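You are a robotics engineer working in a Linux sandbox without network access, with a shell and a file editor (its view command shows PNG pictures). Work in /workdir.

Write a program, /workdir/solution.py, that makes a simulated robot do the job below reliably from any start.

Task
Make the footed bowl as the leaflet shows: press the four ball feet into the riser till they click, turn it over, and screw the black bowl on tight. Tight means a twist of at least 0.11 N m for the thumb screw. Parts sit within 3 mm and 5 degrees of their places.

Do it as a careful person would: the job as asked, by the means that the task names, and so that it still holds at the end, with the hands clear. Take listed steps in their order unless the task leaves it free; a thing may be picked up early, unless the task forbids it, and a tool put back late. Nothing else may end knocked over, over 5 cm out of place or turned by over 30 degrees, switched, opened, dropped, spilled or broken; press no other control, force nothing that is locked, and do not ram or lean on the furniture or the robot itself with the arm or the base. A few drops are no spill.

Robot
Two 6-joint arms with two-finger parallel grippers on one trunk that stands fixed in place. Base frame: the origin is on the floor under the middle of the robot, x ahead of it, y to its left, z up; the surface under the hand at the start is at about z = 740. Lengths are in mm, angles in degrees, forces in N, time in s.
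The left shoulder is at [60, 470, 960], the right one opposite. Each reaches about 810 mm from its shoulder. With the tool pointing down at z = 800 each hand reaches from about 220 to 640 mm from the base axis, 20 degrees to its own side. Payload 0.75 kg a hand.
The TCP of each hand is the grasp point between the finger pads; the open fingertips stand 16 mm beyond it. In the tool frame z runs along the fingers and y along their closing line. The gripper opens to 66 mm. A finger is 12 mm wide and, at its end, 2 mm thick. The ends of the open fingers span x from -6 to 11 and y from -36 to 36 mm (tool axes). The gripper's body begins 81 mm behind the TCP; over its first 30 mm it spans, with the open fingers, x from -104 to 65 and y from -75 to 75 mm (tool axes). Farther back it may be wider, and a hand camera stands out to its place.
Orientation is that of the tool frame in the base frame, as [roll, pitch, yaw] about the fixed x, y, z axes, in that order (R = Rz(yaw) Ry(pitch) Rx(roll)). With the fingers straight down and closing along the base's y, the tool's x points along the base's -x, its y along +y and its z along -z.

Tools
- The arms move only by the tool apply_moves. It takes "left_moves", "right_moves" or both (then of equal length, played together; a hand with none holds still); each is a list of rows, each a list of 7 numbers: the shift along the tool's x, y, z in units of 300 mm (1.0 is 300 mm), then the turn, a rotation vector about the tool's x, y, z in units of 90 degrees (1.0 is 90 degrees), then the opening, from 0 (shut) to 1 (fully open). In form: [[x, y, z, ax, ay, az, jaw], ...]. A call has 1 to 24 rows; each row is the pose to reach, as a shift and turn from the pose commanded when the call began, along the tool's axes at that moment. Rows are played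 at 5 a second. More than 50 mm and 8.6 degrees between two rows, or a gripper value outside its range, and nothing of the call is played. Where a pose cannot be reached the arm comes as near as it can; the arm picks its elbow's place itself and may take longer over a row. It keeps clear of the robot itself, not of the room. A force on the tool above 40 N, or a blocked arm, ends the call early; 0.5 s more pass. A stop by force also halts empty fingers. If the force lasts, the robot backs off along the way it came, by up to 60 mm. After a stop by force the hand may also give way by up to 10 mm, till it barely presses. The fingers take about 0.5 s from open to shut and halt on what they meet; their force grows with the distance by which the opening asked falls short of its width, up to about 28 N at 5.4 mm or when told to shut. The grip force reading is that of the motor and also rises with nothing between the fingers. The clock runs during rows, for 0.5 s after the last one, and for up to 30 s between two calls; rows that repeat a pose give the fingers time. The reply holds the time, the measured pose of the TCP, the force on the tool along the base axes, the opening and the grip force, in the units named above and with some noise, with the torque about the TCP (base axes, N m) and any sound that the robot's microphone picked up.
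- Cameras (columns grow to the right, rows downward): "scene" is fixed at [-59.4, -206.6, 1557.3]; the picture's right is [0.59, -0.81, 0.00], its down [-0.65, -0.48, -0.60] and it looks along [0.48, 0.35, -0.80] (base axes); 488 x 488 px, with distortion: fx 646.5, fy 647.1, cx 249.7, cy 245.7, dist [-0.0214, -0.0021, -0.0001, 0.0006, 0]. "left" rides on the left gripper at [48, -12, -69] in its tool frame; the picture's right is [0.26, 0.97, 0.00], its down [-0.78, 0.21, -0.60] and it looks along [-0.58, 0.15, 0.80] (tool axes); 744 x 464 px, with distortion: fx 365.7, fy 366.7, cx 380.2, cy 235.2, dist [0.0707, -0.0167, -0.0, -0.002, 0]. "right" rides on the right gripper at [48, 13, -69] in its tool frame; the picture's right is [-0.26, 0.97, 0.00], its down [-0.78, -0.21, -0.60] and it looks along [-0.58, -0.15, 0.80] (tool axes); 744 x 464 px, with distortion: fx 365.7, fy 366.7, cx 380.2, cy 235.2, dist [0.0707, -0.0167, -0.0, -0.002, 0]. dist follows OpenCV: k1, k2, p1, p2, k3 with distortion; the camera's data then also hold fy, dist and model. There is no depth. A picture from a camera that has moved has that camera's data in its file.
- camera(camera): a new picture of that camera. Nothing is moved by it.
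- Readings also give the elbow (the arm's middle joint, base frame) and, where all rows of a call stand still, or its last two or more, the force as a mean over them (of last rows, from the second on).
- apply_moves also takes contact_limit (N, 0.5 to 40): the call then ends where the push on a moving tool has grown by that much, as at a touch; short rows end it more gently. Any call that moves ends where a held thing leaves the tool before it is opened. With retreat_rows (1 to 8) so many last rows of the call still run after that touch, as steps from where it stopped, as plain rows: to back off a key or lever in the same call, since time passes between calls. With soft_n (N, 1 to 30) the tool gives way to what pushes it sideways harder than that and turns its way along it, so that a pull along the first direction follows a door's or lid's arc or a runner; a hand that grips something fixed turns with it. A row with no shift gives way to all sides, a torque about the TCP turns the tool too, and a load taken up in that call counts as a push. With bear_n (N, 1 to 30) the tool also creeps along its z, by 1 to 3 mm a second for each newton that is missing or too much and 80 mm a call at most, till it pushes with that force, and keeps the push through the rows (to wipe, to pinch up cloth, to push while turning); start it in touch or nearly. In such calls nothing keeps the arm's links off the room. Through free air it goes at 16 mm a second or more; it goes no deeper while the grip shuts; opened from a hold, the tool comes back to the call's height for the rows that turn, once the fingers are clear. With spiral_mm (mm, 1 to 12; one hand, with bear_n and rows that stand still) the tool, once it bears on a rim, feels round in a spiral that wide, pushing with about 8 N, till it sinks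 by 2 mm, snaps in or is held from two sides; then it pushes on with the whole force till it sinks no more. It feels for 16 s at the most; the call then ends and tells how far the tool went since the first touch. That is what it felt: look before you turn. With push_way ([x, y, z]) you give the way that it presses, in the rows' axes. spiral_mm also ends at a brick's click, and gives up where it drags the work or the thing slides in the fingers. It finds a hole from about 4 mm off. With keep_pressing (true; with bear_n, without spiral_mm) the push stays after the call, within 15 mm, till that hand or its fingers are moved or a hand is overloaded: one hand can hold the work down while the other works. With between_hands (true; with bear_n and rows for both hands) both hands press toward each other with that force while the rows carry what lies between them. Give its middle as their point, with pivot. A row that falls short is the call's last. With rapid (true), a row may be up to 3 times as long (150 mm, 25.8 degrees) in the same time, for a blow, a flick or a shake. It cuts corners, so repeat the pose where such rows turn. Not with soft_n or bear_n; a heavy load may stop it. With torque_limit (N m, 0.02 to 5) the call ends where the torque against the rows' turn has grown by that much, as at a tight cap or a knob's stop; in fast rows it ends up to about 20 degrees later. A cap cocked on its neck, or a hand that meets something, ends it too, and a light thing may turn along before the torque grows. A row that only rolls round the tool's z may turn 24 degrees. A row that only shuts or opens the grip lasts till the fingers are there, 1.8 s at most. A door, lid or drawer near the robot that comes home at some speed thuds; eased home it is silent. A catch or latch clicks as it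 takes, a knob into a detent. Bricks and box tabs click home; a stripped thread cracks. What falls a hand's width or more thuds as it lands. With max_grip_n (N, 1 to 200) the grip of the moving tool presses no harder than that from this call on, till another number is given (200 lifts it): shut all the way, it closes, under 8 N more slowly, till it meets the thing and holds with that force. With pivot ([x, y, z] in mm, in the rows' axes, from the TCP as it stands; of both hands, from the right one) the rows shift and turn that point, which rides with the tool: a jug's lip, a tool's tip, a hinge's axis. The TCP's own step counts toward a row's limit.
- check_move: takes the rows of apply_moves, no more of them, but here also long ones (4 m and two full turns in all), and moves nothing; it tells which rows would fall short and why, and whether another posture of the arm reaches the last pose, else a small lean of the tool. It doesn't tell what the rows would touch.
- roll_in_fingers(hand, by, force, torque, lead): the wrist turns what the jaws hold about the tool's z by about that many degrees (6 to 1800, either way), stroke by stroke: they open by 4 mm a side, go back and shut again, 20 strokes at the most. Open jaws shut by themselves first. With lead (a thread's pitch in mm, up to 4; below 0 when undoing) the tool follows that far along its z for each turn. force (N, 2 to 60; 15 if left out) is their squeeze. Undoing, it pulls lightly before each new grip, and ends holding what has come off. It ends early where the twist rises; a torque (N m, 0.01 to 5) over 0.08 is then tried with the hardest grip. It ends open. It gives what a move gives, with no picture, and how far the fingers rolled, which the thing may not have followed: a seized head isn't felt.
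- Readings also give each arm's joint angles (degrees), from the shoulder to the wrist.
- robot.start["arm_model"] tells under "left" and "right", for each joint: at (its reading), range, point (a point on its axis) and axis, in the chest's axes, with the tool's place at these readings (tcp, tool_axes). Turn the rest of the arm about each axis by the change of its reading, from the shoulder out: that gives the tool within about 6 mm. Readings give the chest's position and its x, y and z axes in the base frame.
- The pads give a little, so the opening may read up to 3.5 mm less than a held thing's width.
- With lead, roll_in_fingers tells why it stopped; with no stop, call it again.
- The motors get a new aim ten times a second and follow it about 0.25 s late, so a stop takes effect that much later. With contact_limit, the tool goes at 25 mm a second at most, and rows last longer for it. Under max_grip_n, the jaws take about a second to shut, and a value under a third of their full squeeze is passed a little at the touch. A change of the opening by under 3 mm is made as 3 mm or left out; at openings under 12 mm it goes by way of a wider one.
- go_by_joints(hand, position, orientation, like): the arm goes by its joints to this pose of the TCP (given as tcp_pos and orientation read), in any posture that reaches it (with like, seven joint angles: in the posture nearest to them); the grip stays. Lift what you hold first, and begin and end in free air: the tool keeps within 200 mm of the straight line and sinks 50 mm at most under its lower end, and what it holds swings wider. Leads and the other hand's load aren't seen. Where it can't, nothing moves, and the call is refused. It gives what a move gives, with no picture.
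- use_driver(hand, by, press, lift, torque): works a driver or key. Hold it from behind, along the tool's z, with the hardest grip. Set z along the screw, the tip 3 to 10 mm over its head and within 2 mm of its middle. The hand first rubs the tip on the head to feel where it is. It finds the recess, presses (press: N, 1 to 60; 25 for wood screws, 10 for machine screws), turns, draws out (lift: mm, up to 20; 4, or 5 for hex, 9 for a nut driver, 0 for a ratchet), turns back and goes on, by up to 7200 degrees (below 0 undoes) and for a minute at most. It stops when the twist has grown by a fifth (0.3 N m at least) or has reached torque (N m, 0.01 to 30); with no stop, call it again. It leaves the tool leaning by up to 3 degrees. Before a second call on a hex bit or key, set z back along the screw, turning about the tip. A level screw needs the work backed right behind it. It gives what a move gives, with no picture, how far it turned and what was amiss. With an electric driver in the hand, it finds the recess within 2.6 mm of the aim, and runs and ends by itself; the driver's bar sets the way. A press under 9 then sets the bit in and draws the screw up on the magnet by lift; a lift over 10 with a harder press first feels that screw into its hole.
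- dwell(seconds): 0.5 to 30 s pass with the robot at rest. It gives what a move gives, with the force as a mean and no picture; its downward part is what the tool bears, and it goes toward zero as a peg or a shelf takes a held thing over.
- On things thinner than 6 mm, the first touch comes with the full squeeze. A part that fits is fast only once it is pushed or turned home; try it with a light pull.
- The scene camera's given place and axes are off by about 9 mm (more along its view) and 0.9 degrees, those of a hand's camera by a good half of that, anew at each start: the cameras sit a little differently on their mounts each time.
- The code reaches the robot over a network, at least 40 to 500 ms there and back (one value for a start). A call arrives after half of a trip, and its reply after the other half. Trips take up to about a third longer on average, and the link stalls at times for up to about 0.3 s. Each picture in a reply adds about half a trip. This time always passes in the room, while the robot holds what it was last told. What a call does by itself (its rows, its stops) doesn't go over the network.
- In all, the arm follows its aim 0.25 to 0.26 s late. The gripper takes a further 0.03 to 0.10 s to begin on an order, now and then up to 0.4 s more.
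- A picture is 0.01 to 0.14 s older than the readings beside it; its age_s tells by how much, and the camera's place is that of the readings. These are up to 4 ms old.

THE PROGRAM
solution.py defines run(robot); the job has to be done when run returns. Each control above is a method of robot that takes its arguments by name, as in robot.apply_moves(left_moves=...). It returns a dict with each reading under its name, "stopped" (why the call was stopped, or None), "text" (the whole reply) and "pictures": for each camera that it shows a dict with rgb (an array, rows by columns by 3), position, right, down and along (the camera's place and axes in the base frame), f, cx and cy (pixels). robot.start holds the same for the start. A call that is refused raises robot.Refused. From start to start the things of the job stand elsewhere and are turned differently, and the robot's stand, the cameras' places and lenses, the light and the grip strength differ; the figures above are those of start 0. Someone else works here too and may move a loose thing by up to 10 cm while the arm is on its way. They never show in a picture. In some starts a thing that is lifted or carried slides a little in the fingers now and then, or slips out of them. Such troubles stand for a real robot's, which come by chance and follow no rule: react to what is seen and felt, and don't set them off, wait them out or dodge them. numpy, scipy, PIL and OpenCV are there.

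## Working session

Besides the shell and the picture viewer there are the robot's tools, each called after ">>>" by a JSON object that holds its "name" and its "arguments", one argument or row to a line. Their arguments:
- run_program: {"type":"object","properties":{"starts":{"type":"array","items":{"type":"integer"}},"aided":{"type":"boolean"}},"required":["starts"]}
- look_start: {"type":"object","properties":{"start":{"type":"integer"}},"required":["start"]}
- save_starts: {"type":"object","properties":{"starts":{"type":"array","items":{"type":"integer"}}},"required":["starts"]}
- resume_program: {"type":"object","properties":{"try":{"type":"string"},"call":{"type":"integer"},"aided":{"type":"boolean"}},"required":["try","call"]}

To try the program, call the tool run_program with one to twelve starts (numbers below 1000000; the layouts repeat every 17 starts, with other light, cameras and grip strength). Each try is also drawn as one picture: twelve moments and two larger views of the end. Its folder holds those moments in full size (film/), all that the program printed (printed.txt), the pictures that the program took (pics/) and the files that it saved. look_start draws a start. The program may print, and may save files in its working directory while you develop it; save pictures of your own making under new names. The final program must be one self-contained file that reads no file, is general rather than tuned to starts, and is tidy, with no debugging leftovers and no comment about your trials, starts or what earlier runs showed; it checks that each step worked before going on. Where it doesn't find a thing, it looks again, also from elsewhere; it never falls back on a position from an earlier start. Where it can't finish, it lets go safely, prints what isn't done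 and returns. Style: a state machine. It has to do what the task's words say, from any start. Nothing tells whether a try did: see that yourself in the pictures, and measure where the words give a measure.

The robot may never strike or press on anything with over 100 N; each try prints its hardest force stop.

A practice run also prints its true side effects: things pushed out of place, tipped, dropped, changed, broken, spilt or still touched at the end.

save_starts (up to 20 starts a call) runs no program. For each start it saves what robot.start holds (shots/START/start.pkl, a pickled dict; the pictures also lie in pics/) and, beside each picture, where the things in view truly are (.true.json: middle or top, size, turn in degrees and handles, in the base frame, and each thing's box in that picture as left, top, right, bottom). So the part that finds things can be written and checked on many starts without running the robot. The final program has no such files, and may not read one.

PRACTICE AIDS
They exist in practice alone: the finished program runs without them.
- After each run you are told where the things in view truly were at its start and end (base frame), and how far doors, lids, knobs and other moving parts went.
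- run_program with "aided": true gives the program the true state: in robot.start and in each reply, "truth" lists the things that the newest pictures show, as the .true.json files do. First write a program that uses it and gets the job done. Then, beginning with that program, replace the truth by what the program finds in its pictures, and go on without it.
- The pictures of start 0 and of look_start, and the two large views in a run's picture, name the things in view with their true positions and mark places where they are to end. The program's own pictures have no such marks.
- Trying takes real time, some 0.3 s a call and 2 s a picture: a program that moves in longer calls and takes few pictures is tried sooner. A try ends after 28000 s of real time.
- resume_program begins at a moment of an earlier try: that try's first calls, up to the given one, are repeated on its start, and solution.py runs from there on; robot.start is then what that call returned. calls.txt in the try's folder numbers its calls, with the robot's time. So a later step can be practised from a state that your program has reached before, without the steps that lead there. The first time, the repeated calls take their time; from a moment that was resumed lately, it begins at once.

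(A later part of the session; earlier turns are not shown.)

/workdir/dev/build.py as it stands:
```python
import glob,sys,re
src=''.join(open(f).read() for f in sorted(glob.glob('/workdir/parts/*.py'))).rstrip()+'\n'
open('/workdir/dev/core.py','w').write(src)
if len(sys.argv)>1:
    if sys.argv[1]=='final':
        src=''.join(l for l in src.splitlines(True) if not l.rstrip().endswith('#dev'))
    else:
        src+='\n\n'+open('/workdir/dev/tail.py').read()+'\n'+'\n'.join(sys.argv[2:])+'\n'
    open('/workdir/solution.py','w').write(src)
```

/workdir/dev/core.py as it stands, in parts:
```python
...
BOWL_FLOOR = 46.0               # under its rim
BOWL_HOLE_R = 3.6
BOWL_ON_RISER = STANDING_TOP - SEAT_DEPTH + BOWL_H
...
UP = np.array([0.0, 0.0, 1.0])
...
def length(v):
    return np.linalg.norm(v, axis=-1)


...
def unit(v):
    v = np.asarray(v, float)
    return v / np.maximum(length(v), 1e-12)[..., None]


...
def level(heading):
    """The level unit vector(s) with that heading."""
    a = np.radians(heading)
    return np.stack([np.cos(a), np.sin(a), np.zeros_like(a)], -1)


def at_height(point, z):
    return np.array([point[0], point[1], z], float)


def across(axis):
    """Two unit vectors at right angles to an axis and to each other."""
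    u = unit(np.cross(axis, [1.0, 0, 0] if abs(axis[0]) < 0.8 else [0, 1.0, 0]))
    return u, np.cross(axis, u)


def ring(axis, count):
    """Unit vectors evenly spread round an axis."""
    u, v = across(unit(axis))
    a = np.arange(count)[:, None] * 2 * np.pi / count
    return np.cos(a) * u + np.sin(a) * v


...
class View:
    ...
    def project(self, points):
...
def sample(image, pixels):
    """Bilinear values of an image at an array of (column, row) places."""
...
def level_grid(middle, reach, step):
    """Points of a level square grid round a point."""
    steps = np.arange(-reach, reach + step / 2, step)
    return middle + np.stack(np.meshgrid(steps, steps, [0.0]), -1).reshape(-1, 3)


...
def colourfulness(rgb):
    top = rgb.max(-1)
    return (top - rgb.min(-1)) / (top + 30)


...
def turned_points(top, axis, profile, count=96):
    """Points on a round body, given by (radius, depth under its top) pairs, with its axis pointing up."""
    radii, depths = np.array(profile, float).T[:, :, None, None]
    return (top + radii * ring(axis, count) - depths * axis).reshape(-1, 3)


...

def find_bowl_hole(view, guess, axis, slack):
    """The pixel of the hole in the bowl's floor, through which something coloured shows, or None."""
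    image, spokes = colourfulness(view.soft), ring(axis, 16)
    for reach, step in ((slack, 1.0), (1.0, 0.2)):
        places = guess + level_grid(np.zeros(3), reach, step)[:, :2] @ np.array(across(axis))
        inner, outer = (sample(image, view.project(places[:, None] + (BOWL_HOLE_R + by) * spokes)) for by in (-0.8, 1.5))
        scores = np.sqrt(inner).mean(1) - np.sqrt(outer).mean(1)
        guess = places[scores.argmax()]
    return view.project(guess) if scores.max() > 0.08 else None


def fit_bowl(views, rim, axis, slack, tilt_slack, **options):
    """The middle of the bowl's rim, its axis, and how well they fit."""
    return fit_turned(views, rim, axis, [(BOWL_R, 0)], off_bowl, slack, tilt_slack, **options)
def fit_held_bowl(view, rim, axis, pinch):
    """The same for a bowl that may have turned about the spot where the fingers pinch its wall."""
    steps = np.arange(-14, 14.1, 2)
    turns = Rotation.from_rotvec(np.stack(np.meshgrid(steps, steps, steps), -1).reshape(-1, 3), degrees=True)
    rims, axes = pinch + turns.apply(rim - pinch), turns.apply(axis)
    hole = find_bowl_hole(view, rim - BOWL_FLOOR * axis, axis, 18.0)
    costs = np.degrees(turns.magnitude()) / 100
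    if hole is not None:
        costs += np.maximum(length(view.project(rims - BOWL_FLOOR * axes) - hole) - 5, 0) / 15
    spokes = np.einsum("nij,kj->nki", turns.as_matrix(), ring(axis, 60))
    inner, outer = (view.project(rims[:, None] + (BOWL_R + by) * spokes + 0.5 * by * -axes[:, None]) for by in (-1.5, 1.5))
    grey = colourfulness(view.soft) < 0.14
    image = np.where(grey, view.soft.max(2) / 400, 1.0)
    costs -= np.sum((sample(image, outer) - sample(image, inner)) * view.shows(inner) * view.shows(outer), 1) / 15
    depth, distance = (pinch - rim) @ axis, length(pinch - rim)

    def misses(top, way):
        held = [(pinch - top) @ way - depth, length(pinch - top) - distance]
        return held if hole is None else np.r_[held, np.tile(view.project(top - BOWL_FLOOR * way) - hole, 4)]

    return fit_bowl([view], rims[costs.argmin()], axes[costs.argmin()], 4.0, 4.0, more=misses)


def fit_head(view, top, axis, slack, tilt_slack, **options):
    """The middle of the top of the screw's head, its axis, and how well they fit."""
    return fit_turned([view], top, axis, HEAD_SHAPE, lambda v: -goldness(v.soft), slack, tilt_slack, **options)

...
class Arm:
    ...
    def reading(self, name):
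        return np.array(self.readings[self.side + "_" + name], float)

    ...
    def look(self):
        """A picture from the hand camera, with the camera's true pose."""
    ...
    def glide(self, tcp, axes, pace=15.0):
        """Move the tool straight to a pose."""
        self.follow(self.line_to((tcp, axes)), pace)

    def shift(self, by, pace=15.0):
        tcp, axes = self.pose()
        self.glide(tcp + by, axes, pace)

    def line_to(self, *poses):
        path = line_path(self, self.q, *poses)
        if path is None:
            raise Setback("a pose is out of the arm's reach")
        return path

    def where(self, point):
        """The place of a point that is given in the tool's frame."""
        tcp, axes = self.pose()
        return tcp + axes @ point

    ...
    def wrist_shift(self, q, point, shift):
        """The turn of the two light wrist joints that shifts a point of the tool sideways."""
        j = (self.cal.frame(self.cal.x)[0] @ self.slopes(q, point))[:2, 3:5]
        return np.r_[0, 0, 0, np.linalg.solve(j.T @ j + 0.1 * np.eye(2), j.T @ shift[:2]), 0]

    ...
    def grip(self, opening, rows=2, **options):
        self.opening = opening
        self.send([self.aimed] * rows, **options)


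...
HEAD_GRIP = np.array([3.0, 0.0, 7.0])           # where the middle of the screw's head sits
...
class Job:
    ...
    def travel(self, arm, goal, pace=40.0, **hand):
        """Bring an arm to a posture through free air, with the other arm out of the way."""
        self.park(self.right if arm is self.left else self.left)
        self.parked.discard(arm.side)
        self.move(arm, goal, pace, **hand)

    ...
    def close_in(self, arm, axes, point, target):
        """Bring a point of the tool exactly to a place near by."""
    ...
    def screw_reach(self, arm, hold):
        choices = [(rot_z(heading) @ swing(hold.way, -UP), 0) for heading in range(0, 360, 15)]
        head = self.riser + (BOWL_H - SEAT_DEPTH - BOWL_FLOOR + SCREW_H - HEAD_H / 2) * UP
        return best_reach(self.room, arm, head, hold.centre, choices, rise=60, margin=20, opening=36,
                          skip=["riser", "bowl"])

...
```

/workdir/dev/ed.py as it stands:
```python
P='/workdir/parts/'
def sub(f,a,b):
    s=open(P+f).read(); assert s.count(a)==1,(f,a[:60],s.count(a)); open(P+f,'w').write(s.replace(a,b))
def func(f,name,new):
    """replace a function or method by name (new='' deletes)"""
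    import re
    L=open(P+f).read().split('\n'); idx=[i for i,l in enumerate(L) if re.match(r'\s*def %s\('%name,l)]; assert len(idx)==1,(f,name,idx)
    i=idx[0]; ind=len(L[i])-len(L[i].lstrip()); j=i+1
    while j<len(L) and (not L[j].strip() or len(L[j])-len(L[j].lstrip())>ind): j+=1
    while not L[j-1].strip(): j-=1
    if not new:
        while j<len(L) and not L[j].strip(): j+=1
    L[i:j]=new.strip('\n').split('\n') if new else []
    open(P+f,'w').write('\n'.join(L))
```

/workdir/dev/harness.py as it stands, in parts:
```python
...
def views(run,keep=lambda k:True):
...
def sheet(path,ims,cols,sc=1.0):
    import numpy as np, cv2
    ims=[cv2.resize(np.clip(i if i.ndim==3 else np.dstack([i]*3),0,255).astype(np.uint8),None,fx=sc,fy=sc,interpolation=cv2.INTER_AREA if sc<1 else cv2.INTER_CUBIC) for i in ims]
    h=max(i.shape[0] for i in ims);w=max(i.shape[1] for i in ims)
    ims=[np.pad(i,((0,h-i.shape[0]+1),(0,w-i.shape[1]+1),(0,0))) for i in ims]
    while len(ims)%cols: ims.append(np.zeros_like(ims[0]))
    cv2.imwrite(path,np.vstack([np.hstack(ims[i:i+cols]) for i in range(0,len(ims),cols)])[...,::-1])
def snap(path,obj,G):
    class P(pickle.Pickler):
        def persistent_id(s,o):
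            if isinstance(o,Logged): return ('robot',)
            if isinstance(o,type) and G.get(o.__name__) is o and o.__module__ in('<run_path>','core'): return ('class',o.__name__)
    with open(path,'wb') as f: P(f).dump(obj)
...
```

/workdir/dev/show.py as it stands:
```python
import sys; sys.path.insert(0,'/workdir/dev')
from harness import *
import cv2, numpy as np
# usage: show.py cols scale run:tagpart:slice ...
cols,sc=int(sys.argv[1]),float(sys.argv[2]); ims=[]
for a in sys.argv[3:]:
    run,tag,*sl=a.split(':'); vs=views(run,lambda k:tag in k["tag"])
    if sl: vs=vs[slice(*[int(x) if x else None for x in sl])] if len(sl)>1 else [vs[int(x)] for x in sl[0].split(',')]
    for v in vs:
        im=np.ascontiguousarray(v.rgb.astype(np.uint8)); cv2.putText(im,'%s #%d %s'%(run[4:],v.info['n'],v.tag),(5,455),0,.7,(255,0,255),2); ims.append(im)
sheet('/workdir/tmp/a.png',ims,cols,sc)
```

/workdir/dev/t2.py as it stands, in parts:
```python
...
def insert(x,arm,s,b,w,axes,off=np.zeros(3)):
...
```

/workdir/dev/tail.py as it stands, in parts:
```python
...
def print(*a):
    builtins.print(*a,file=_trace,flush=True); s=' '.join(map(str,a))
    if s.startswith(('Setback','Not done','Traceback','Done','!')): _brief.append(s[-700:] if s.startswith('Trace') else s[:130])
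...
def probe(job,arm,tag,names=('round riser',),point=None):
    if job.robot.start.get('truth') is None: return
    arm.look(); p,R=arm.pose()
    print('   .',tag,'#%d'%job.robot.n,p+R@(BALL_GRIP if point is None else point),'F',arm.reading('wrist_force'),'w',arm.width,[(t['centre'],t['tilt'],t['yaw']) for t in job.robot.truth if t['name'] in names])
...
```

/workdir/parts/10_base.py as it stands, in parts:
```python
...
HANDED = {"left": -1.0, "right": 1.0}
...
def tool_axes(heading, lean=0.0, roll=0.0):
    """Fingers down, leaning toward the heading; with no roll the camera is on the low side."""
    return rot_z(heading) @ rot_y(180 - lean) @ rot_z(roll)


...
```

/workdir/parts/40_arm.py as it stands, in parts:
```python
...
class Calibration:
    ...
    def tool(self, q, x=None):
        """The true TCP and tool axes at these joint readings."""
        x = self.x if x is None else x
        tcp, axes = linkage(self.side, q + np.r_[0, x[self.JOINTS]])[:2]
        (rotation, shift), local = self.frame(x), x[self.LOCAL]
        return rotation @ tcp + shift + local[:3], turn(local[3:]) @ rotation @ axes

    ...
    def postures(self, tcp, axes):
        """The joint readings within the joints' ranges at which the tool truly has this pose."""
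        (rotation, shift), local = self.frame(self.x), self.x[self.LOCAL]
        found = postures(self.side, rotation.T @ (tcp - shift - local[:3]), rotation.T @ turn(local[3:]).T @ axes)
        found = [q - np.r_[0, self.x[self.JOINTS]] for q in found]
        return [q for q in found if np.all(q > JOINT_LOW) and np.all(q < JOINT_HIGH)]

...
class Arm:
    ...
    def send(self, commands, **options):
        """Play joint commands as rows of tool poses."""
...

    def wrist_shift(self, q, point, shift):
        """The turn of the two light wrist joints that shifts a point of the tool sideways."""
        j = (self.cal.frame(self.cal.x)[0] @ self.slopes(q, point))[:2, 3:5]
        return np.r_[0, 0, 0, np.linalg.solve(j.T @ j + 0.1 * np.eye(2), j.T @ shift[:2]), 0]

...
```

View /workdir/tmp/a.png

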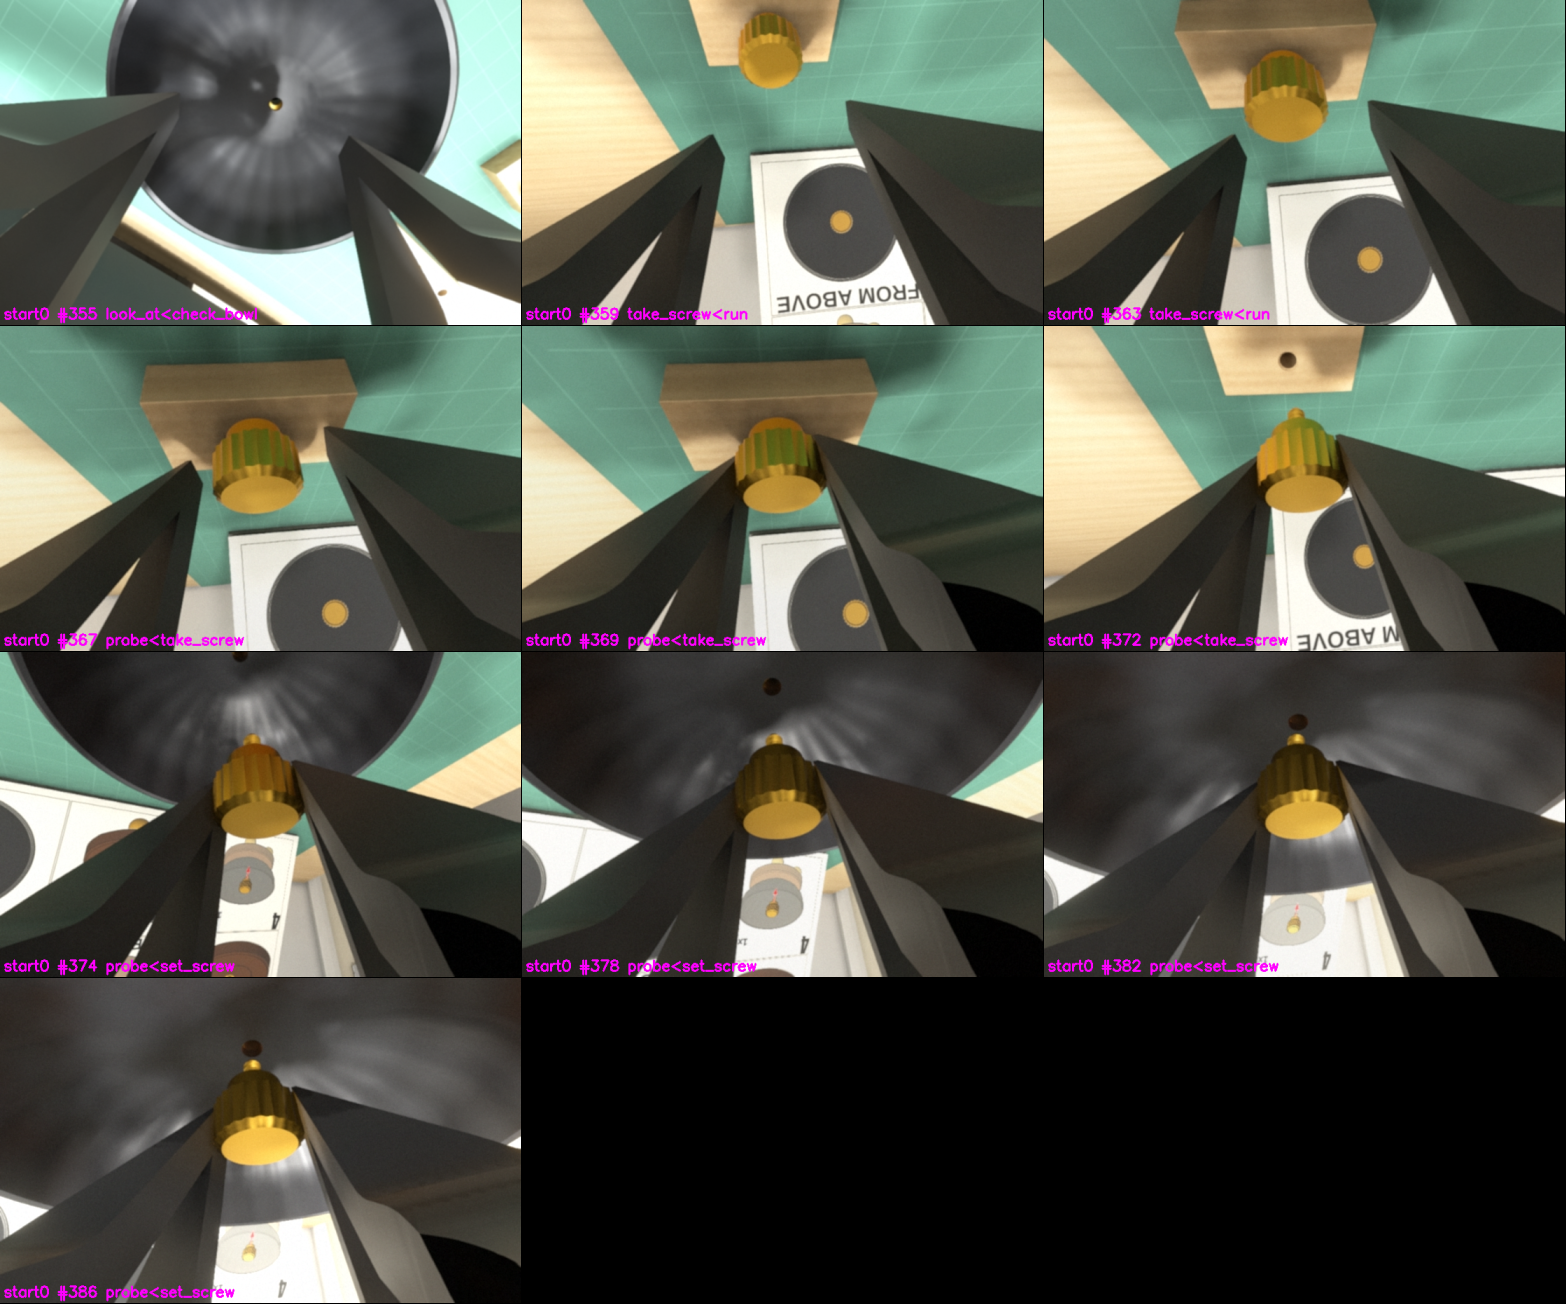

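```bash
cd /workdir; cat > tmp/q.py <<'E'
import sys; sys.path.insert(0,'/workdir/dev')
from harness import *
import numpy as np, core, time
from core import *
np.set_printoptions(precision=1,suppress=True,linewidth=170)
def plan(v,c,R=12,k=16,g=0.6):
    r=np.arange(-R,R,1/k); P=c+np.stack(np.broadcast_arrays(-r[:,None],-r[None,:],0.),-1)
    im=np.clip(255*(sample(v.rgb,v.project(P))/255)**g,0,255).astype(np.uint8).copy()
    for a in range(-10,11,2): im[::6,int((a+R)*k)]=255; im[int((a+R)*k),::6]=255
    return im
vs=views('022_start0',lambda k:k['n']>348); c=np.array([349.2,96.1,791.1])
ims=[plan(v,c) for v in vs[:3]]+[plan(v,c) for v in vs[-3:]]
t=views('018_start0',lambda k:'check_top' in k['tag'])[0]; ims.append(plan(t,np.array([349.8,98,787.1]),g=1.5))
v=vs[-5]; tcp,ax=v.tool; way=ax@unit([np.sin(np.radians(24)),0,np.cos(np.radians(24))]); top=tcp+ax@HEAD_GRIP-7*way
top,axis,s=fit_head(v,top,-way,3.,3.); print((top-7*axis-tcp)@ax,-axis@ax*57.3,s)
side=unit(np.cross(axis,top-v.pos)); k=9; r=np.arange(-21,21,1/k); d=np.arange(-5,38,1/k)
im=np.clip(sample(v.rgb,v.project(top+r[None,:,None]*side-d[:,None,None]*axis)),0,255).astype(np.uint8).copy()
for prof in ([(2.9,33)],[(9,22)],[(13,14)],[(11,0)]):
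    P=turned_points(top,axis,prof,24); n=np.cross(side,axis); D=P-v.pos; Q=v.pos+D*(((top-v.pos)@n)/(D@n))[:,None]
    for q in Q: cv2.circle(im,(int(((q-top)@side+21)*k),int((-(q-top)@axis+5)*k)),1,(255,0,0),-1)
ims.append(im)
sheet('tmp/a.png',ims,4,1)
E
python3 tmp/q.py
```

```text
[ 2.4 -0.5  7.2] [22.9  0.7 52.5] 0.7571428571428571
```

View /workdir/tmp/a.png

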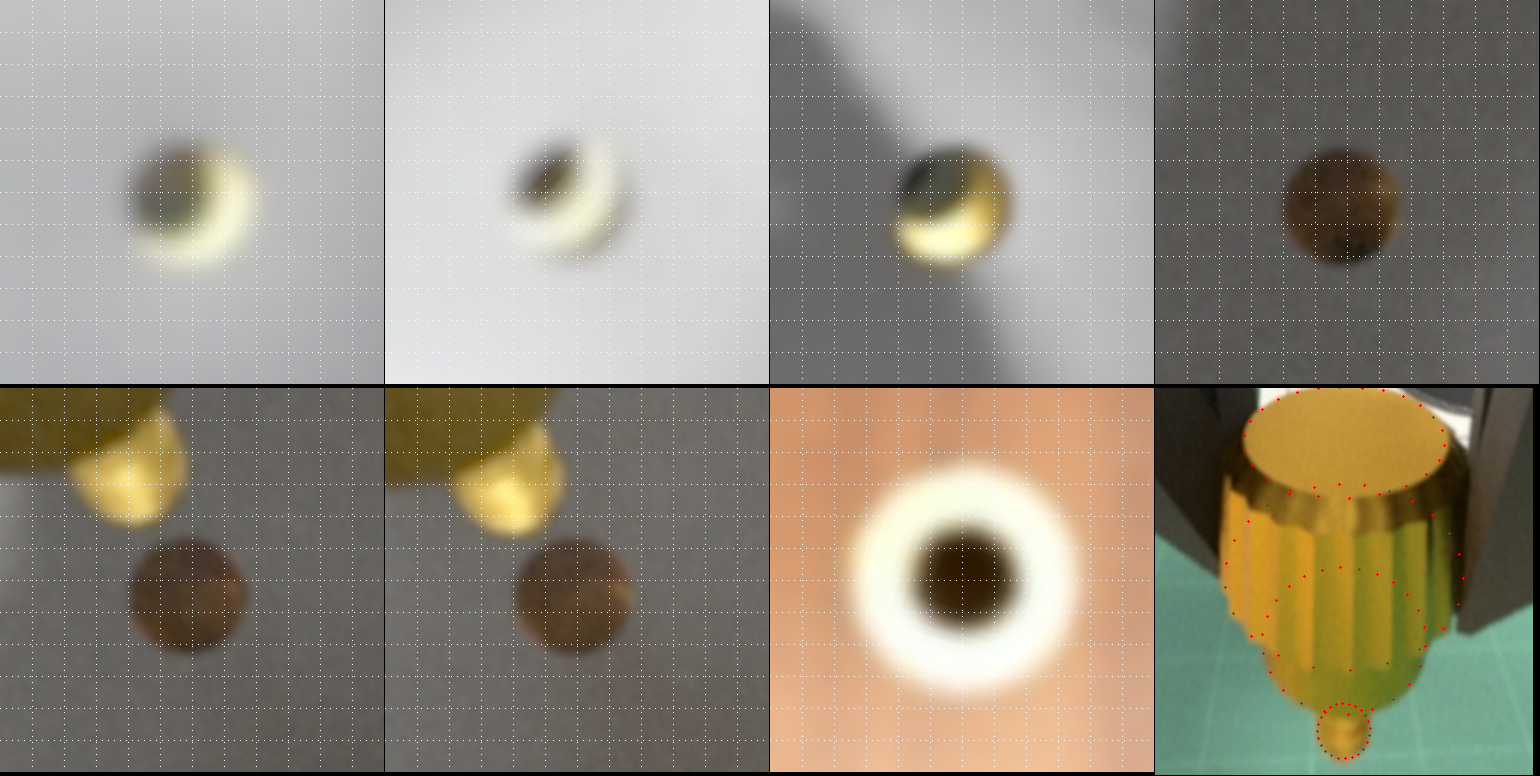

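```bash
cd /workdir; cat > tmp/e.py <<'E'
import sys; sys.path.insert(0,'/workdir/dev')
from ed import *
J='60_job.py'; B='34_bowl.py'
func(B,'find_bowl_hole','''
def find_bowl_hole(view, guess, axis, slack):
    """The place of the hole in the bowl's floor, in the plane through a guess, or None."""
    image = np.dstack([np.log(view.soft + 8), 4 * colourfulness(view.soft)])
    spokes = ring(axis, 16)
    for reach, step in ((slack, 0.7), (0.8, 0.2)):
        places = guess + level_grid(np.zeros(3), reach, step)[:, :2] @ np.array(across(axis))
        inner, outer, beyond = (sample(image, view.project(places[:, None] + (BOWL_HOLE_R + by) * spokes))
                                for by in (-0.9, 0.9, 2.7))
        scores = (np.sqrt(length(inner - outer)) - np.sqrt(length(outer - beyond))).mean(1)
        guess = places[scores.argmax()]
    return guess if scores.max() > 0.2 else None
''')
sub(B,"""    if hole is not None:
        costs +=""","""    if hole is not None:
        hole = view.project(hole)
        costs +=""")
E
python3 tmp/e.py; python3 dev/build.py; sed -i 's/    return guess if scores.max() > 0.2 else None/    return guess, scores.max()/' dev/core.py; cat > tmp/q.py <<'E'
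import sys; sys.path.insert(0,'/workdir/dev')
from harness import *
import numpy as np, core, time
from core import *
np.set_printoptions(precision=1,suppress=True,linewidth=170)
vs=views('022_start0'); c=np.array([349.2,96.1,791.1])
for v in vs[:2]+vs[7:11]+vs[-3:]:
    if v.info['n']<348:
        tcp,ax=v.tool; t,a=tcp+ax@[-0.4,62,17.2],-ax@unit([11,-16.1,53.9]); g=t-46*a
    else: g,a=c,UP
    h,s=find_bowl_hole(v,g,a,12); print(v.info['n'],h-g,'%.2f'%s, '%.2f'%find_bowl_hole(v,g+[0,22,0],a,12)[1])
E
python3 tmp/q.py; cat > tmp/exp.txt <<'E'
def EXPERIMENT(job):
    held=job.held; arm=held.arm
    reach=job.screw_reach(arm,held); job.travel(arm,reach.standoff,25.)
    mouth=at_height(job.riser,BOWL_ON_RISER-BOWL_FLOOR); tip=held.centre+27*held.way
    arm.glide(mouth+14*UP-reach.axes@tip,reach.axes,8)
    v=arm.look(); tcp,ax=v.tool
    top,axis,s=fit_head(v,tcp+ax@(held.centre-7*held.way),-ax@held.way,3.,3.); tip=(top-34*axis-tcp)@ax
    hole=find_bowl_hole(v,mouth,UP,6); print(tip,-axis@ax*57.3,s,hole)
    mouth=hole+[0.5,1.2,0]
    N=("thumb screw","black bowl","round riser")
    trim=np.zeros(6); axes=reach.axes
    def aim(target,push):
        goal=arm.line_to((target-axes@tip,axes))[-1]+trim
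        arm.step(goal,push,tip)
        return 0.8*arm.wrist_shift(arm.q,tip,target-arm.where(tip))
    for h in (6,4,2.5,2,0.5,-1,-3,-5):
        trim+=aim(mouth+h*UP,0); print(h,arm.where(tip)-mouth,arm.reading('wrist_force'))
    job.probe(arm,'in',N,tip)
    for k in range(5):
        trim+=aim(mouth+0.72*np.sqrt(k)*level(175*np.sqrt(k))-7*UP,2); print(k,arm.where(tip)-mouth,arm.reading('wrist_force'))
    job.probe(arm,'spiral',N,tip)
    for p in (4,8):
        aim(mouth-8*UP,p); job.probe(arm,'push',N,tip)
    aim(at_height(mouth,arm.where(tip)[2]),0)
    snap('%03d_TIGHTEN.state'%job.robot.n,job,globals())
    job.held=None; arm.grip(40,3); job.probe(arm,'open',N,tip); arm.shift(70*UP); job.probe(arm,'up',N,tip)
    snap('%03d_TIGHTEN.state'%job.robot.n,job,globals())
E
python3 dev/build.py dev 'RESUME="022_start0/372_SET_SCREW"' "$(cat tmp/exp.txt)"
```

```text
328 [ 0.1 -0.3  0. ] 0.57 0.09
331 [-0.1  0.1  0. ] 0.75 0.07
346 [2.  2.  0.2] 0.95 0.14
350 [-0.4 -0.6  0. ] 0.39 0.12
353 [-0.4  0.4  0. ] 0.40 0.12
355 [-0.8  0.4  0. ] 0.93 0.36
378 [-0.8  0.4  0. ] 1.11 0.12
382 [-1.3  0.3  0. ] 0.92 0.44
386 [5.7 3.9 0. ] 0.87 0.47
```

>>> {"name": "resume_program", "arguments": {
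  "try": "022_start0",
  "call": 372,
  "aided": true
}}

```text
start 0: the program ran to its end; ended at 626 s after 27 calls; force stops 0; side effects: none; picture: runs/023_start0/film.png
truly, at the start (base frame, mm): round riser middle [387.0, 65.0, 758.0], turned -89.0 degrees; black bowl middle [400.0, 348.0, 771.0], turned -84.0 degrees; ball foot middle [506.0, 110.0, 760.0], turned -142.0 degrees; ball foot middle [493.0, 44.0, 759.0], turned 54.0 degrees; ball foot middle [304.0, 17.0, 760.0], turned 138.0 degrees; ball foot middle [277.0, 77.0, 760.0], turned 179.0 degrees; thumb screw middle [439.0, -125.0, 770.0], turned -89.0 degrees; bowl project board middle [477.0, 66.0, 752.0], turned -89.0 degrees; bowl leaflet middle [651.0, 68.0, 882.0], turned -89.0 degrees; teal t-shirt middle [428.0, -489.0, 772.0], its own corners (two of the hem, then the upper outer ends) [[403.0, -516.0, 741.0], [413.0, -457.0, 741.0], [398.0, -398.0, 741.0], [472.0, -533.0, 741.0]], the middle of its top edge [443.0, -465.0, 801.0], 19% lying open
truly, at the end (base frame, mm): round riser middle [345.0, 68.0, 781.0], turned -6.0 degrees; black bowl middle [345.0, 69.0, 812.0], turned -142.0 degrees; ball foot middle [316.0, 44.0, 766.0], turned 166.0 degrees; thumb screw middle [345.0, 68.0, 802.0], turned -59.0 degrees; bowl project board middle [477.0, 66.0, 752.0], turned -89.0 degrees; bowl leaflet middle [651.0, 68.0, 882.0], turned -89.0 degrees
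```

```bash
cd /workdir; cat runs/023_start0/trace.txt | cut -c1-220; grep -i heard runs/023_start0/calls.txt | tail -3; ls runs/023_start0; python3 dev/show.py 3 0.7 023_start0::-3:
```

```text
[13.2 -0.9 31.3] [23.1 -0.7 52.4] 0.7361111111111112 [348.6  96.6 791.1]
6 [-0.4 -0.3  4.9] [-1.8 -2.9 -0.2]
4 [-0.3  0.2  2.3] [0.9 0.7 0.7]
2.5 [-0.7 -0.2  1. ] [0.  0.1 1.2]
2 [-1.2 -0.7 -0.4] [-0.1 -0.5  1.3]
0.5 [ 0.9  0.3 -1. ] [0.3 1.3 0.7]
-1 [-0.4 -1.2 -4.3] [ 0.5 -1.7  1.8]
-3 [-0.7 -0.9 -4.4] [-2.6 -5.1  3.8]
-5 [ 0.2  2.8 -4.8] [ 0.  -1.3  3.3]
   . in #384 [349.3 100.6 786.4] F [ 0.  -1.3  3.3] w 24.0 [([346.0, 70.0, 781.0], 180, -3.0), ([345.0, 71.0, 812.0], 0, -140.0), ([345.0, 71.0, 803.0], 179, -59.0)]
0 [ 1.   1.1 -5.9] [-0.1 -0.2  3.5]
1 [ 0.4 -0.3 -6.1] [1.3 2.3 2.5]
2 [ 0.1 -0.8 -6.3] [2.3 4.7 0.7]
3 [ 0.3 -0.6 -6.4] [-2.1 -2.6  2.5]
4 [ 1.8  0.  -6.7] [-2.8 -4.9  4.5]
   . spiral #390 [350.9  97.8 784.4] F [-2.8 -4.9  4.5] w 24.0 [([346.0, 69.0, 781.0], 180, -5.0), ([346.0, 69.0, 812.0], 0, -141.0), ([346.0, 69.0, 802.0], 180, -60.0)]
   . push #392 [351.   97.8 784.4] F [1.  0.3 7.1] w 24.0 [([346.0, 69.0, 781.0], 180, -4.0), ([347.0, 69.0, 812.0], 0, -141.0), ([346.0, 69.0, 802.0], 180, -60.0)]
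   . push #394 [351.1  97.8 784.3] F [ 1.   1.4 11. ] w 24.0 [([346.0, 69.0, 781.0], 180, -4.0), ([347.0, 69.0, 812.0], 0, -141.0), ([346.0, 69.0, 802.0], 180, -60.0)]
   . open #397 [349.   97.1 784.7] F [ 2.   3.2 -1.6] w 40.0 [([345.0, 68.0, 781.0], 180, -6.0), ([345.0, 69.0, 812.0], 0, -142.0), ([345.0, 68.0, 802.0], 180, -59.0)]
   . up #399 [347.8  96.9 852.6] F [ 0.2  0.1 -1.8] w 40.0 [([345.0, 68.0, 781.0], 180, -6.0), ([345.0, 69.0, 812.0], 0, -142.0), ([345.0, 68.0, 802.0], 180, -59.0)]
395_TIGHTEN.state
399_TIGHTEN.state
calls.txt
film
film.png
log.pkl
pics
printed.txt
solution.py
trace.txt
```

View /workdir/tmp/a.png

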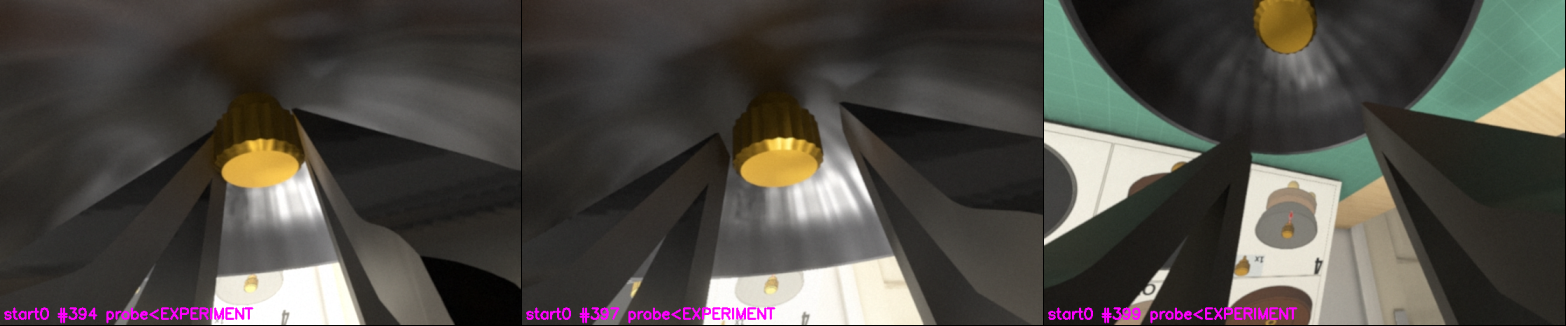

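```bash
cd /workdir; cat > tmp/e.py <<'E'
import sys; sys.path.insert(0,'/workdir/dev')
from ed import *
sub('40_arm.py','''    def wrist_shift(self''','''    def twist(self, by, pace=20.0, rest=0):
        """Turn the last joint alone, clockwise about the way the fingers point."""
        change = np.r_[np.zeros(5), HANDED[self.side] * by]
        parts = int(abs(by) / pace) + 1
        self.send([self.aimed + change * min(k + 1, parts) / parts for k in range(parts + rest)])
        self.goal, self.way[5] = self.goal + change, np.sign(change[5])

    def wrist_shift(self''')
E
python3 tmp/e.py; cat > tmp/exp.txt <<'E'
def EXPERIMENT(job):
    arm=job.left; N=("thumb screw","round riser"); G=np.array([0,0,5.])
    top=at_height(job.riser,819.)
    qs=[q for h in range(0,360,5) for q in arm.cal.postures(top+50*UP,tool_axes(h)) if abs(q[3])<90]
    q=min(qs,key=lambda q:abs(q[5]-135)); axes=arm.cal.tool(q)[1]
    arm.opening=44; job.travel(arm,q,opening=44)
    for h,s in ((20,6.),(0,3.)):
        top,_,sh=fit_head(arm.look(),top,UP,np.array([s,s,1.]),.1); print(top,sh)
        job.close_in(arm,axes,G,top+(h-7)*UP)
    job.probe(arm,'around',N,G)
    for stroke in range(12):
        arm.grip(0,3,max_grip_n=20)
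        place=arm.where(G); base=arm.goal.copy(); arm.step(base,5,G)
        out=[]; tight=False
        for k in range(6):
            arm.twist(45,rest=1); lag=(arm.q[5]-arm.aimed[5]); m=arm.reading('moment')[2]
            out.append('%.2f/%.2f'%(lag,m))
            if k==0 and stroke==0: lag0=lag
            if lag>lag0+0.5: tight=True; break
        print(stroke,*out,arm.where(G)-place,arm.reading('wrist_force')[2],arm.width,arm.reading('grip_force'))
        job.probe(arm,'turned',N,G)
        if tight: break
        arm.step(arm.goal,0); z=arm.where(G)[2]
        arm.grip(36,2); arm.twist(-135); arm.twist(-135)
        job.close_in(arm,axes,G,at_height(top,z))
        if stroke in (3,5,7): snap('%03d_TIGHTEN.state'%job.robot.n,job,globals())
    snap('%03d_TIGHTEN.state'%job.robot.n,job,globals())
E
python3 dev/build.py dev 'RESUME="023_start0/399_TIGHTEN"' "$(cat tmp/exp.txt)"
```

```text
(no output)
```

>>> {"name": "resume_program", "arguments": {
  "try": "023_start0",
  "call": 399,
  "aided": true
}}

```text
start 0: the program ran to its end; ended at 903 s after 197 calls; force stops 0; side effects: none; picture: runs/024_start0/film.png
truly, at the start (base frame, mm): round riser middle [387.0, 65.0, 758.0], turned -89.0 degrees; black bowl middle [400.0, 348.0, 771.0], turned -84.0 degrees; ball foot middle [506.0, 110.0, 760.0], turned -142.0 degrees; ball foot middle [493.0, 44.0, 759.0], turned 54.0 degrees; ball foot middle [304.0, 17.0, 760.0], turned 138.0 degrees; ball foot middle [277.0, 77.0, 760.0], turned 179.0 degrees; thumb screw middle [439.0, -125.0, 770.0], turned -89.0 degrees; bowl project board middle [477.0, 66.0, 752.0], turned -89.0 degrees; bowl leaflet middle [651.0, 68.0, 882.0], turned -89.0 degrees; teal t-shirt middle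 [428.0, -489.0, 772.0], its own corners (two of the hem, then the upper outer ends) [[403.0, -516.0, 741.0], [413.0, -457.0, 741.0], [398.0, -398.0, 741.0], [472.0, -533.0, 741.0]], the middle of its top edge [443.0, -465.0, 801.0], 19% lying open
truly, at the end (base frame, mm): round riser middle [431.0, 76.0, 794.0], turned -76.0 degrees; black bowl middle [405.0, 71.0, 816.0], turned 116.0 degrees; bowl project board middle [477.0, 66.0, 752.0], turned -89.0 degrees; teal t-shirt middle [428.0, -489.0, 772.0], its own corners (two of the hem, then the upper outer ends) [[403.0, -516.0, 741.0], [413.0, -457.0, 741.0], [398.0, -398.0, 741.0], [472.0, -533.0, 741.0]], the middle of its top edge [443.0, -465.0, 801.0], 19% lying open; bowl leaflet middle [651.0, 68.0, 882.0], turned -89.0 degrees
```

```bash
cd /workdir; cat runs/024_start0/trace.txt | cut -c1-200; ls runs/024_start0; python3 dev/show.py 3 0.7 024_start0::0,1,2,3,4,-1
```

```text
[348.5  96.7 816.9] 0.9897959183673469
[348.5  96.5 817.5] 0.9387755102040817
   . around #408 [349.   95.4 810.3] F [-2.1  1.7 -0.1] w 43.7 [([345.0, 68.0, 781.0], 180, -6.0), ([345.0, 68.0, 802.0], 180, -59.0)]
0 0.65/0.08 0.63/0.09 0.60/0.02 0.61/0.04 0.46/0.03 0.37/0.03 [ 1.2  1.4 -0.9] 2.1 24.1 17.5
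   . turned #417 [350.8  96.5 809.1] F [-1.1  0.9  2.1] w 24.1 [([347.0, 68.0, 781.0], 180, -8.0), ([347.0, 68.0, 801.0], 180, 31.0)]
1 0.56/0.08 0.32/0.02 0.33/0.02 0.48/0.03 0.68/0.03 0.28/0.03 [ 1.2  2.3 -0.4] -0.6 24.1 18.8
   . turned #432 [350.6  97.5 810.7] F [ 0.5 -0.6 -0.6] w 24.1 [([346.0, 70.0, 781.0], 180, -151.0), ([346.0, 70.0, 801.0], 180, 121.0)]
2 0.60/0.07 0.46/0.07 0.30/0.01 0.21/0.03 0.67/0.04 0.58/0.11 [ 1.3  1.6 -0.4] 0.1 24.1 18.2
   . turned #448 [350.4  98.2 811.6] F [-1.1  2.   0.1] w 24.1 [([346.0, 70.0, 781.0], 180, 77.0), ([346.0, 70.0, 800.0], 180, -149.0)]
3 0.73/0.12 0.73/0.10 0.51/0.11 0.47/0.05 0.43/0.13 0.41/0.07 [ 3.   3.  -0.6] 0.8 24.1 18.5
   . turned #464 [351.2 100.2 810.7] F [0.5 0.1 0.8] w 24.1 [([346.0, 72.0, 781.0], 180, 71.0), ([346.0, 72.0, 800.0], 180, -58.0)]
4 0.86/0.10 0.47/0.05 0.72/0.04 0.62/0.05 0.89/0.09 0.33/0.05 [ 2.2  2.3 -0.5] 0.3 24.1 17.9
   . turned #479 [350.7  97.3 810.3] F [ 2.  -1.3  0.3] w 24.1 [([343.0, 70.0, 781.0], 180, -75.0), ([343.0, 70.0, 799.0], 180, 32.0)]
5 0.54/0.06 0.38/0.03 0.75/0.11 0.64/0.06 0.60/0.06 0.63/0.05 [-1.9  2.  -2. ] 0.7 0.0 8.9
   . turned #495 [347.2 100.6 808.3] F [ 0.2 -0.3  0.7] w 0.0 [([362.0, 92.0, 781.0], 180, -45.0), ([362.0, 92.0, 799.0], 180, 100.0)]
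6 0.57/0.07 0.24/0.07 0.80/0.11 0.51/0.11 0.81/0.08 0.65/0.14 [ 4.5  5.  -7. ] 10.4 0.0 21.4
   . turned #511 [352.6  98.8 801.7] F [ 3.8  1.6 10.4] w 0.0 [([357.0, 29.0, 793.0], 153, -179.0), ([356.0, 38.0, 809.0], 153, -7.0)]
7 0.29/0.02 0.38/0.02 0.55/0.04 0.56/0.01 0.58/0.04 0.61/0.03 [ 1.3  1.6 -0.9] 0.5 0.0 5.0
   . turned #527 [353.3  97.8 802.2] F [-0.2  0.1  0.5] w 0.0 [([435.0, 77.0, 793.0], 140, -71.0), ([424.0, 73.0, 808.0], 140, 99.0)]
8 0.52/0.07 0.30/0.00 0.48/0.04 0.24/0.03 0.66/0.05 0.91/0.04 [-0.2  3.6 -4.5] 1.1 0.2 0.1
   . turned #543 [349.1  99.5 798.4] F [-1.4  2.1  1.1] w 0.2 [([433.0, 76.0, 794.0], 135, -74.0), ([421.0, 73.0, 807.0], 135, 96.0)]
9 0.69/0.04 0.32/0.01 0.59/0.02 0.43/0.05 0.53/0.02 0.64/0.03 [-0.7  3.4 -3.9] 0.7 0.0 21.8
   . turned #559 [351.1  99.3 797.7] F [-0.2  0.1  0.7] w 0.0 [([433.0, 76.0, 794.0], 135, -75.0), ([420.0, 73.0, 807.0], 135, 95.0)]
10 0.62/0.06 0.44/0.08 0.49/0.09 0.54/0.05 0.61/0.07 0.51/0.01 [ 2.1 -1.  -0.5] 0.4 0.0 0.1
   . turned #574 [351.3  95.4 801.2] F [ 0.5 -0.4  0.4] w 0.0 [([431.0, 76.0, 794.0], 135, -76.0), ([418.0, 73.0, 807.0], 135, 94.0)]
11 0.55/0.04 0.46/0.05 0.35/0.01 0.42/0.03 0.43/0.02 0.47/0.08 [-0.3  1.7 -1. ] -0.5 0.0 18.8
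   . turned #589 [350.6  97.3 804.1] F [-1.  -0.6 -0.5] w 0.0 [([431.0, 76.0, 794.0], 135, -76.0), ([418.0, 73.0, 807.0], 135, 94.0)]
470_TIGHTEN.state
502_TIGHTEN.state
534_TIGHTEN.state
596_TIGHTEN.state
calls.txt
film
film.png
log.pkl
pics
printed.txt
solution.py
trace.txt
```

View /workdir/tmp/a.png

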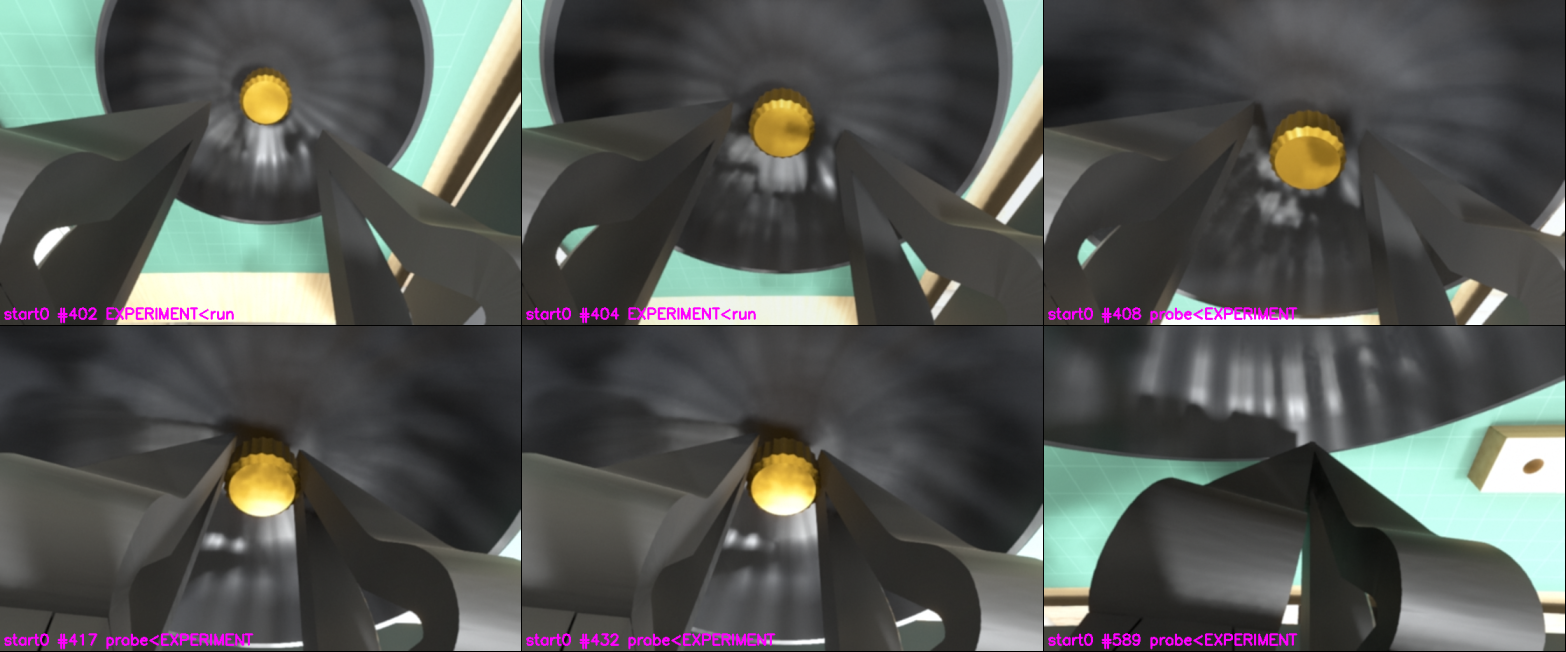

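```bash
cd /workdir; cat > tmp/exp.txt <<'E'
def EXPERIMENT(job):
    arm=job.left; N=("thumb screw","round riser"); G=np.array([0.5,0,4.])
    top=at_height(job.riser,819.)
    qs=[q for h in range(0,360,5) for q in arm.cal.postures(top+50*UP,tool_axes(h)) if abs(q[3])<90]
    q=min(qs,key=lambda q:abs(q[5]-135)); axes=arm.cal.tool(q)[1]
    arm.opening=44; job.travel(arm,q,opening=44)
    top,_,sh=fit_head(arm.look(),top,UP,np.array([6,6,1.]),.1)
    job.close_in(arm,axes,G,top+13*UP)
    for stroke in range(12):
        snap('%03d_TIGHTEN.state'%job.robot.n,job,globals())
        top,_,sh=fit_head(arm.look(),top,UP,np.array([4,4,1.]),.1); print('head',top,'%.2f'%sh)
        job.close_in(arm,axes,G,top-7*UP)
        arm.grip(0,3)
        if arm.width<20: break
        place=arm.where(G); base=arm.goal.copy(); arm.step(base,7,G); arm.step(base,15,G)
        out=[]; tight=0; print('  push',arm.where(G)-place,arm.reading('wrist_force'))
        for k in range(9):
            arm.twist(30,rest=2); m=arm.reading('moment')[2]
            out.append('%.2f'%m); tight+=m>0.22
            if tight>2 or m>0.45: break
        print(stroke,*out,arm.where(G)-place,arm.reading('wrist_force')[2],arm.width,arm.reading('grip_force'))
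        job.probe(arm,'turned',N,G)
        arm.step(arm.goal,0)
        arm.grip(40,2)
        if tight>2 or m>0.45: break
        arm.twist(-135); arm.twist(-135)
    snap('%03d_TIGHTEN.state'%job.robot.n,job,globals())
E
python3 dev/build.py dev 'RESUME="023_start0/399_TIGHTEN"' "$(cat tmp/exp.txt)"
```

```text
(no output)
```

>>> {"name": "resume_program", "arguments": {
  "try": "023_start0",
  "call": 399,
  "aided": true
}}

```text
start 0: the program ran to its end; ended at 860 s after 184 calls; force stops 0; side effects: none; picture: runs/025_start0/film.png
truly, at the start (base frame, mm): round riser middle [387.0, 65.0, 758.0], turned -89.0 degrees; black bowl middle [400.0, 348.0, 771.0], turned -84.0 degrees; ball foot middle [506.0, 110.0, 760.0], turned -142.0 degrees; ball foot middle [493.0, 44.0, 759.0], turned 54.0 degrees; ball foot middle [304.0, 17.0, 760.0], turned 138.0 degrees; ball foot middle [277.0, 77.0, 760.0], turned 179.0 degrees; thumb screw middle [439.0, -125.0, 770.0], turned -89.0 degrees; bowl project board middle [477.0, 66.0, 752.0], turned -89.0 degrees; bowl leaflet middle [651.0, 68.0, 882.0], turned -89.0 degrees; teal t-shirt middle [428.0, -489.0, 772.0], its own corners (two of the hem, then the upper outer ends) [[403.0, -516.0, 741.0], [413.0, -457.0, 741.0], [398.0, -398.0, 741.0], [472.0, -533.0, 741.0]], the middle of its top edge [443.0, -465.0, 801.0], 19% lying open
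truly, at the end (base frame, mm): round riser middle [347.0, 69.0, 781.0], turned -113.0 degrees; black bowl middle [347.0, 68.0, 812.0], turned 110.0 degrees; ball foot middle [312.0, 54.0, 766.0], turned -49.0 degrees; thumb screw middle [347.0, 69.0, 796.0], turned -178.0 degrees; bowl project board middle [477.0, 66.0, 752.0], turned -89.0 degrees; teal t-shirt middle [428.0, -489.0, 772.0], its own corners (two of the hem, then the upper outer ends) [[403.0, -516.0, 741.0], [413.0, -457.0, 741.0], [398.0, -398.0, 741.0], [472.0, -533.0, 741.0]], the middle of its top edge [443.0, -465.0, 801.0], 19% lying open; bowl leaflet middle [651.0, 68.0, 882.0], turned -89.0 degrees
```

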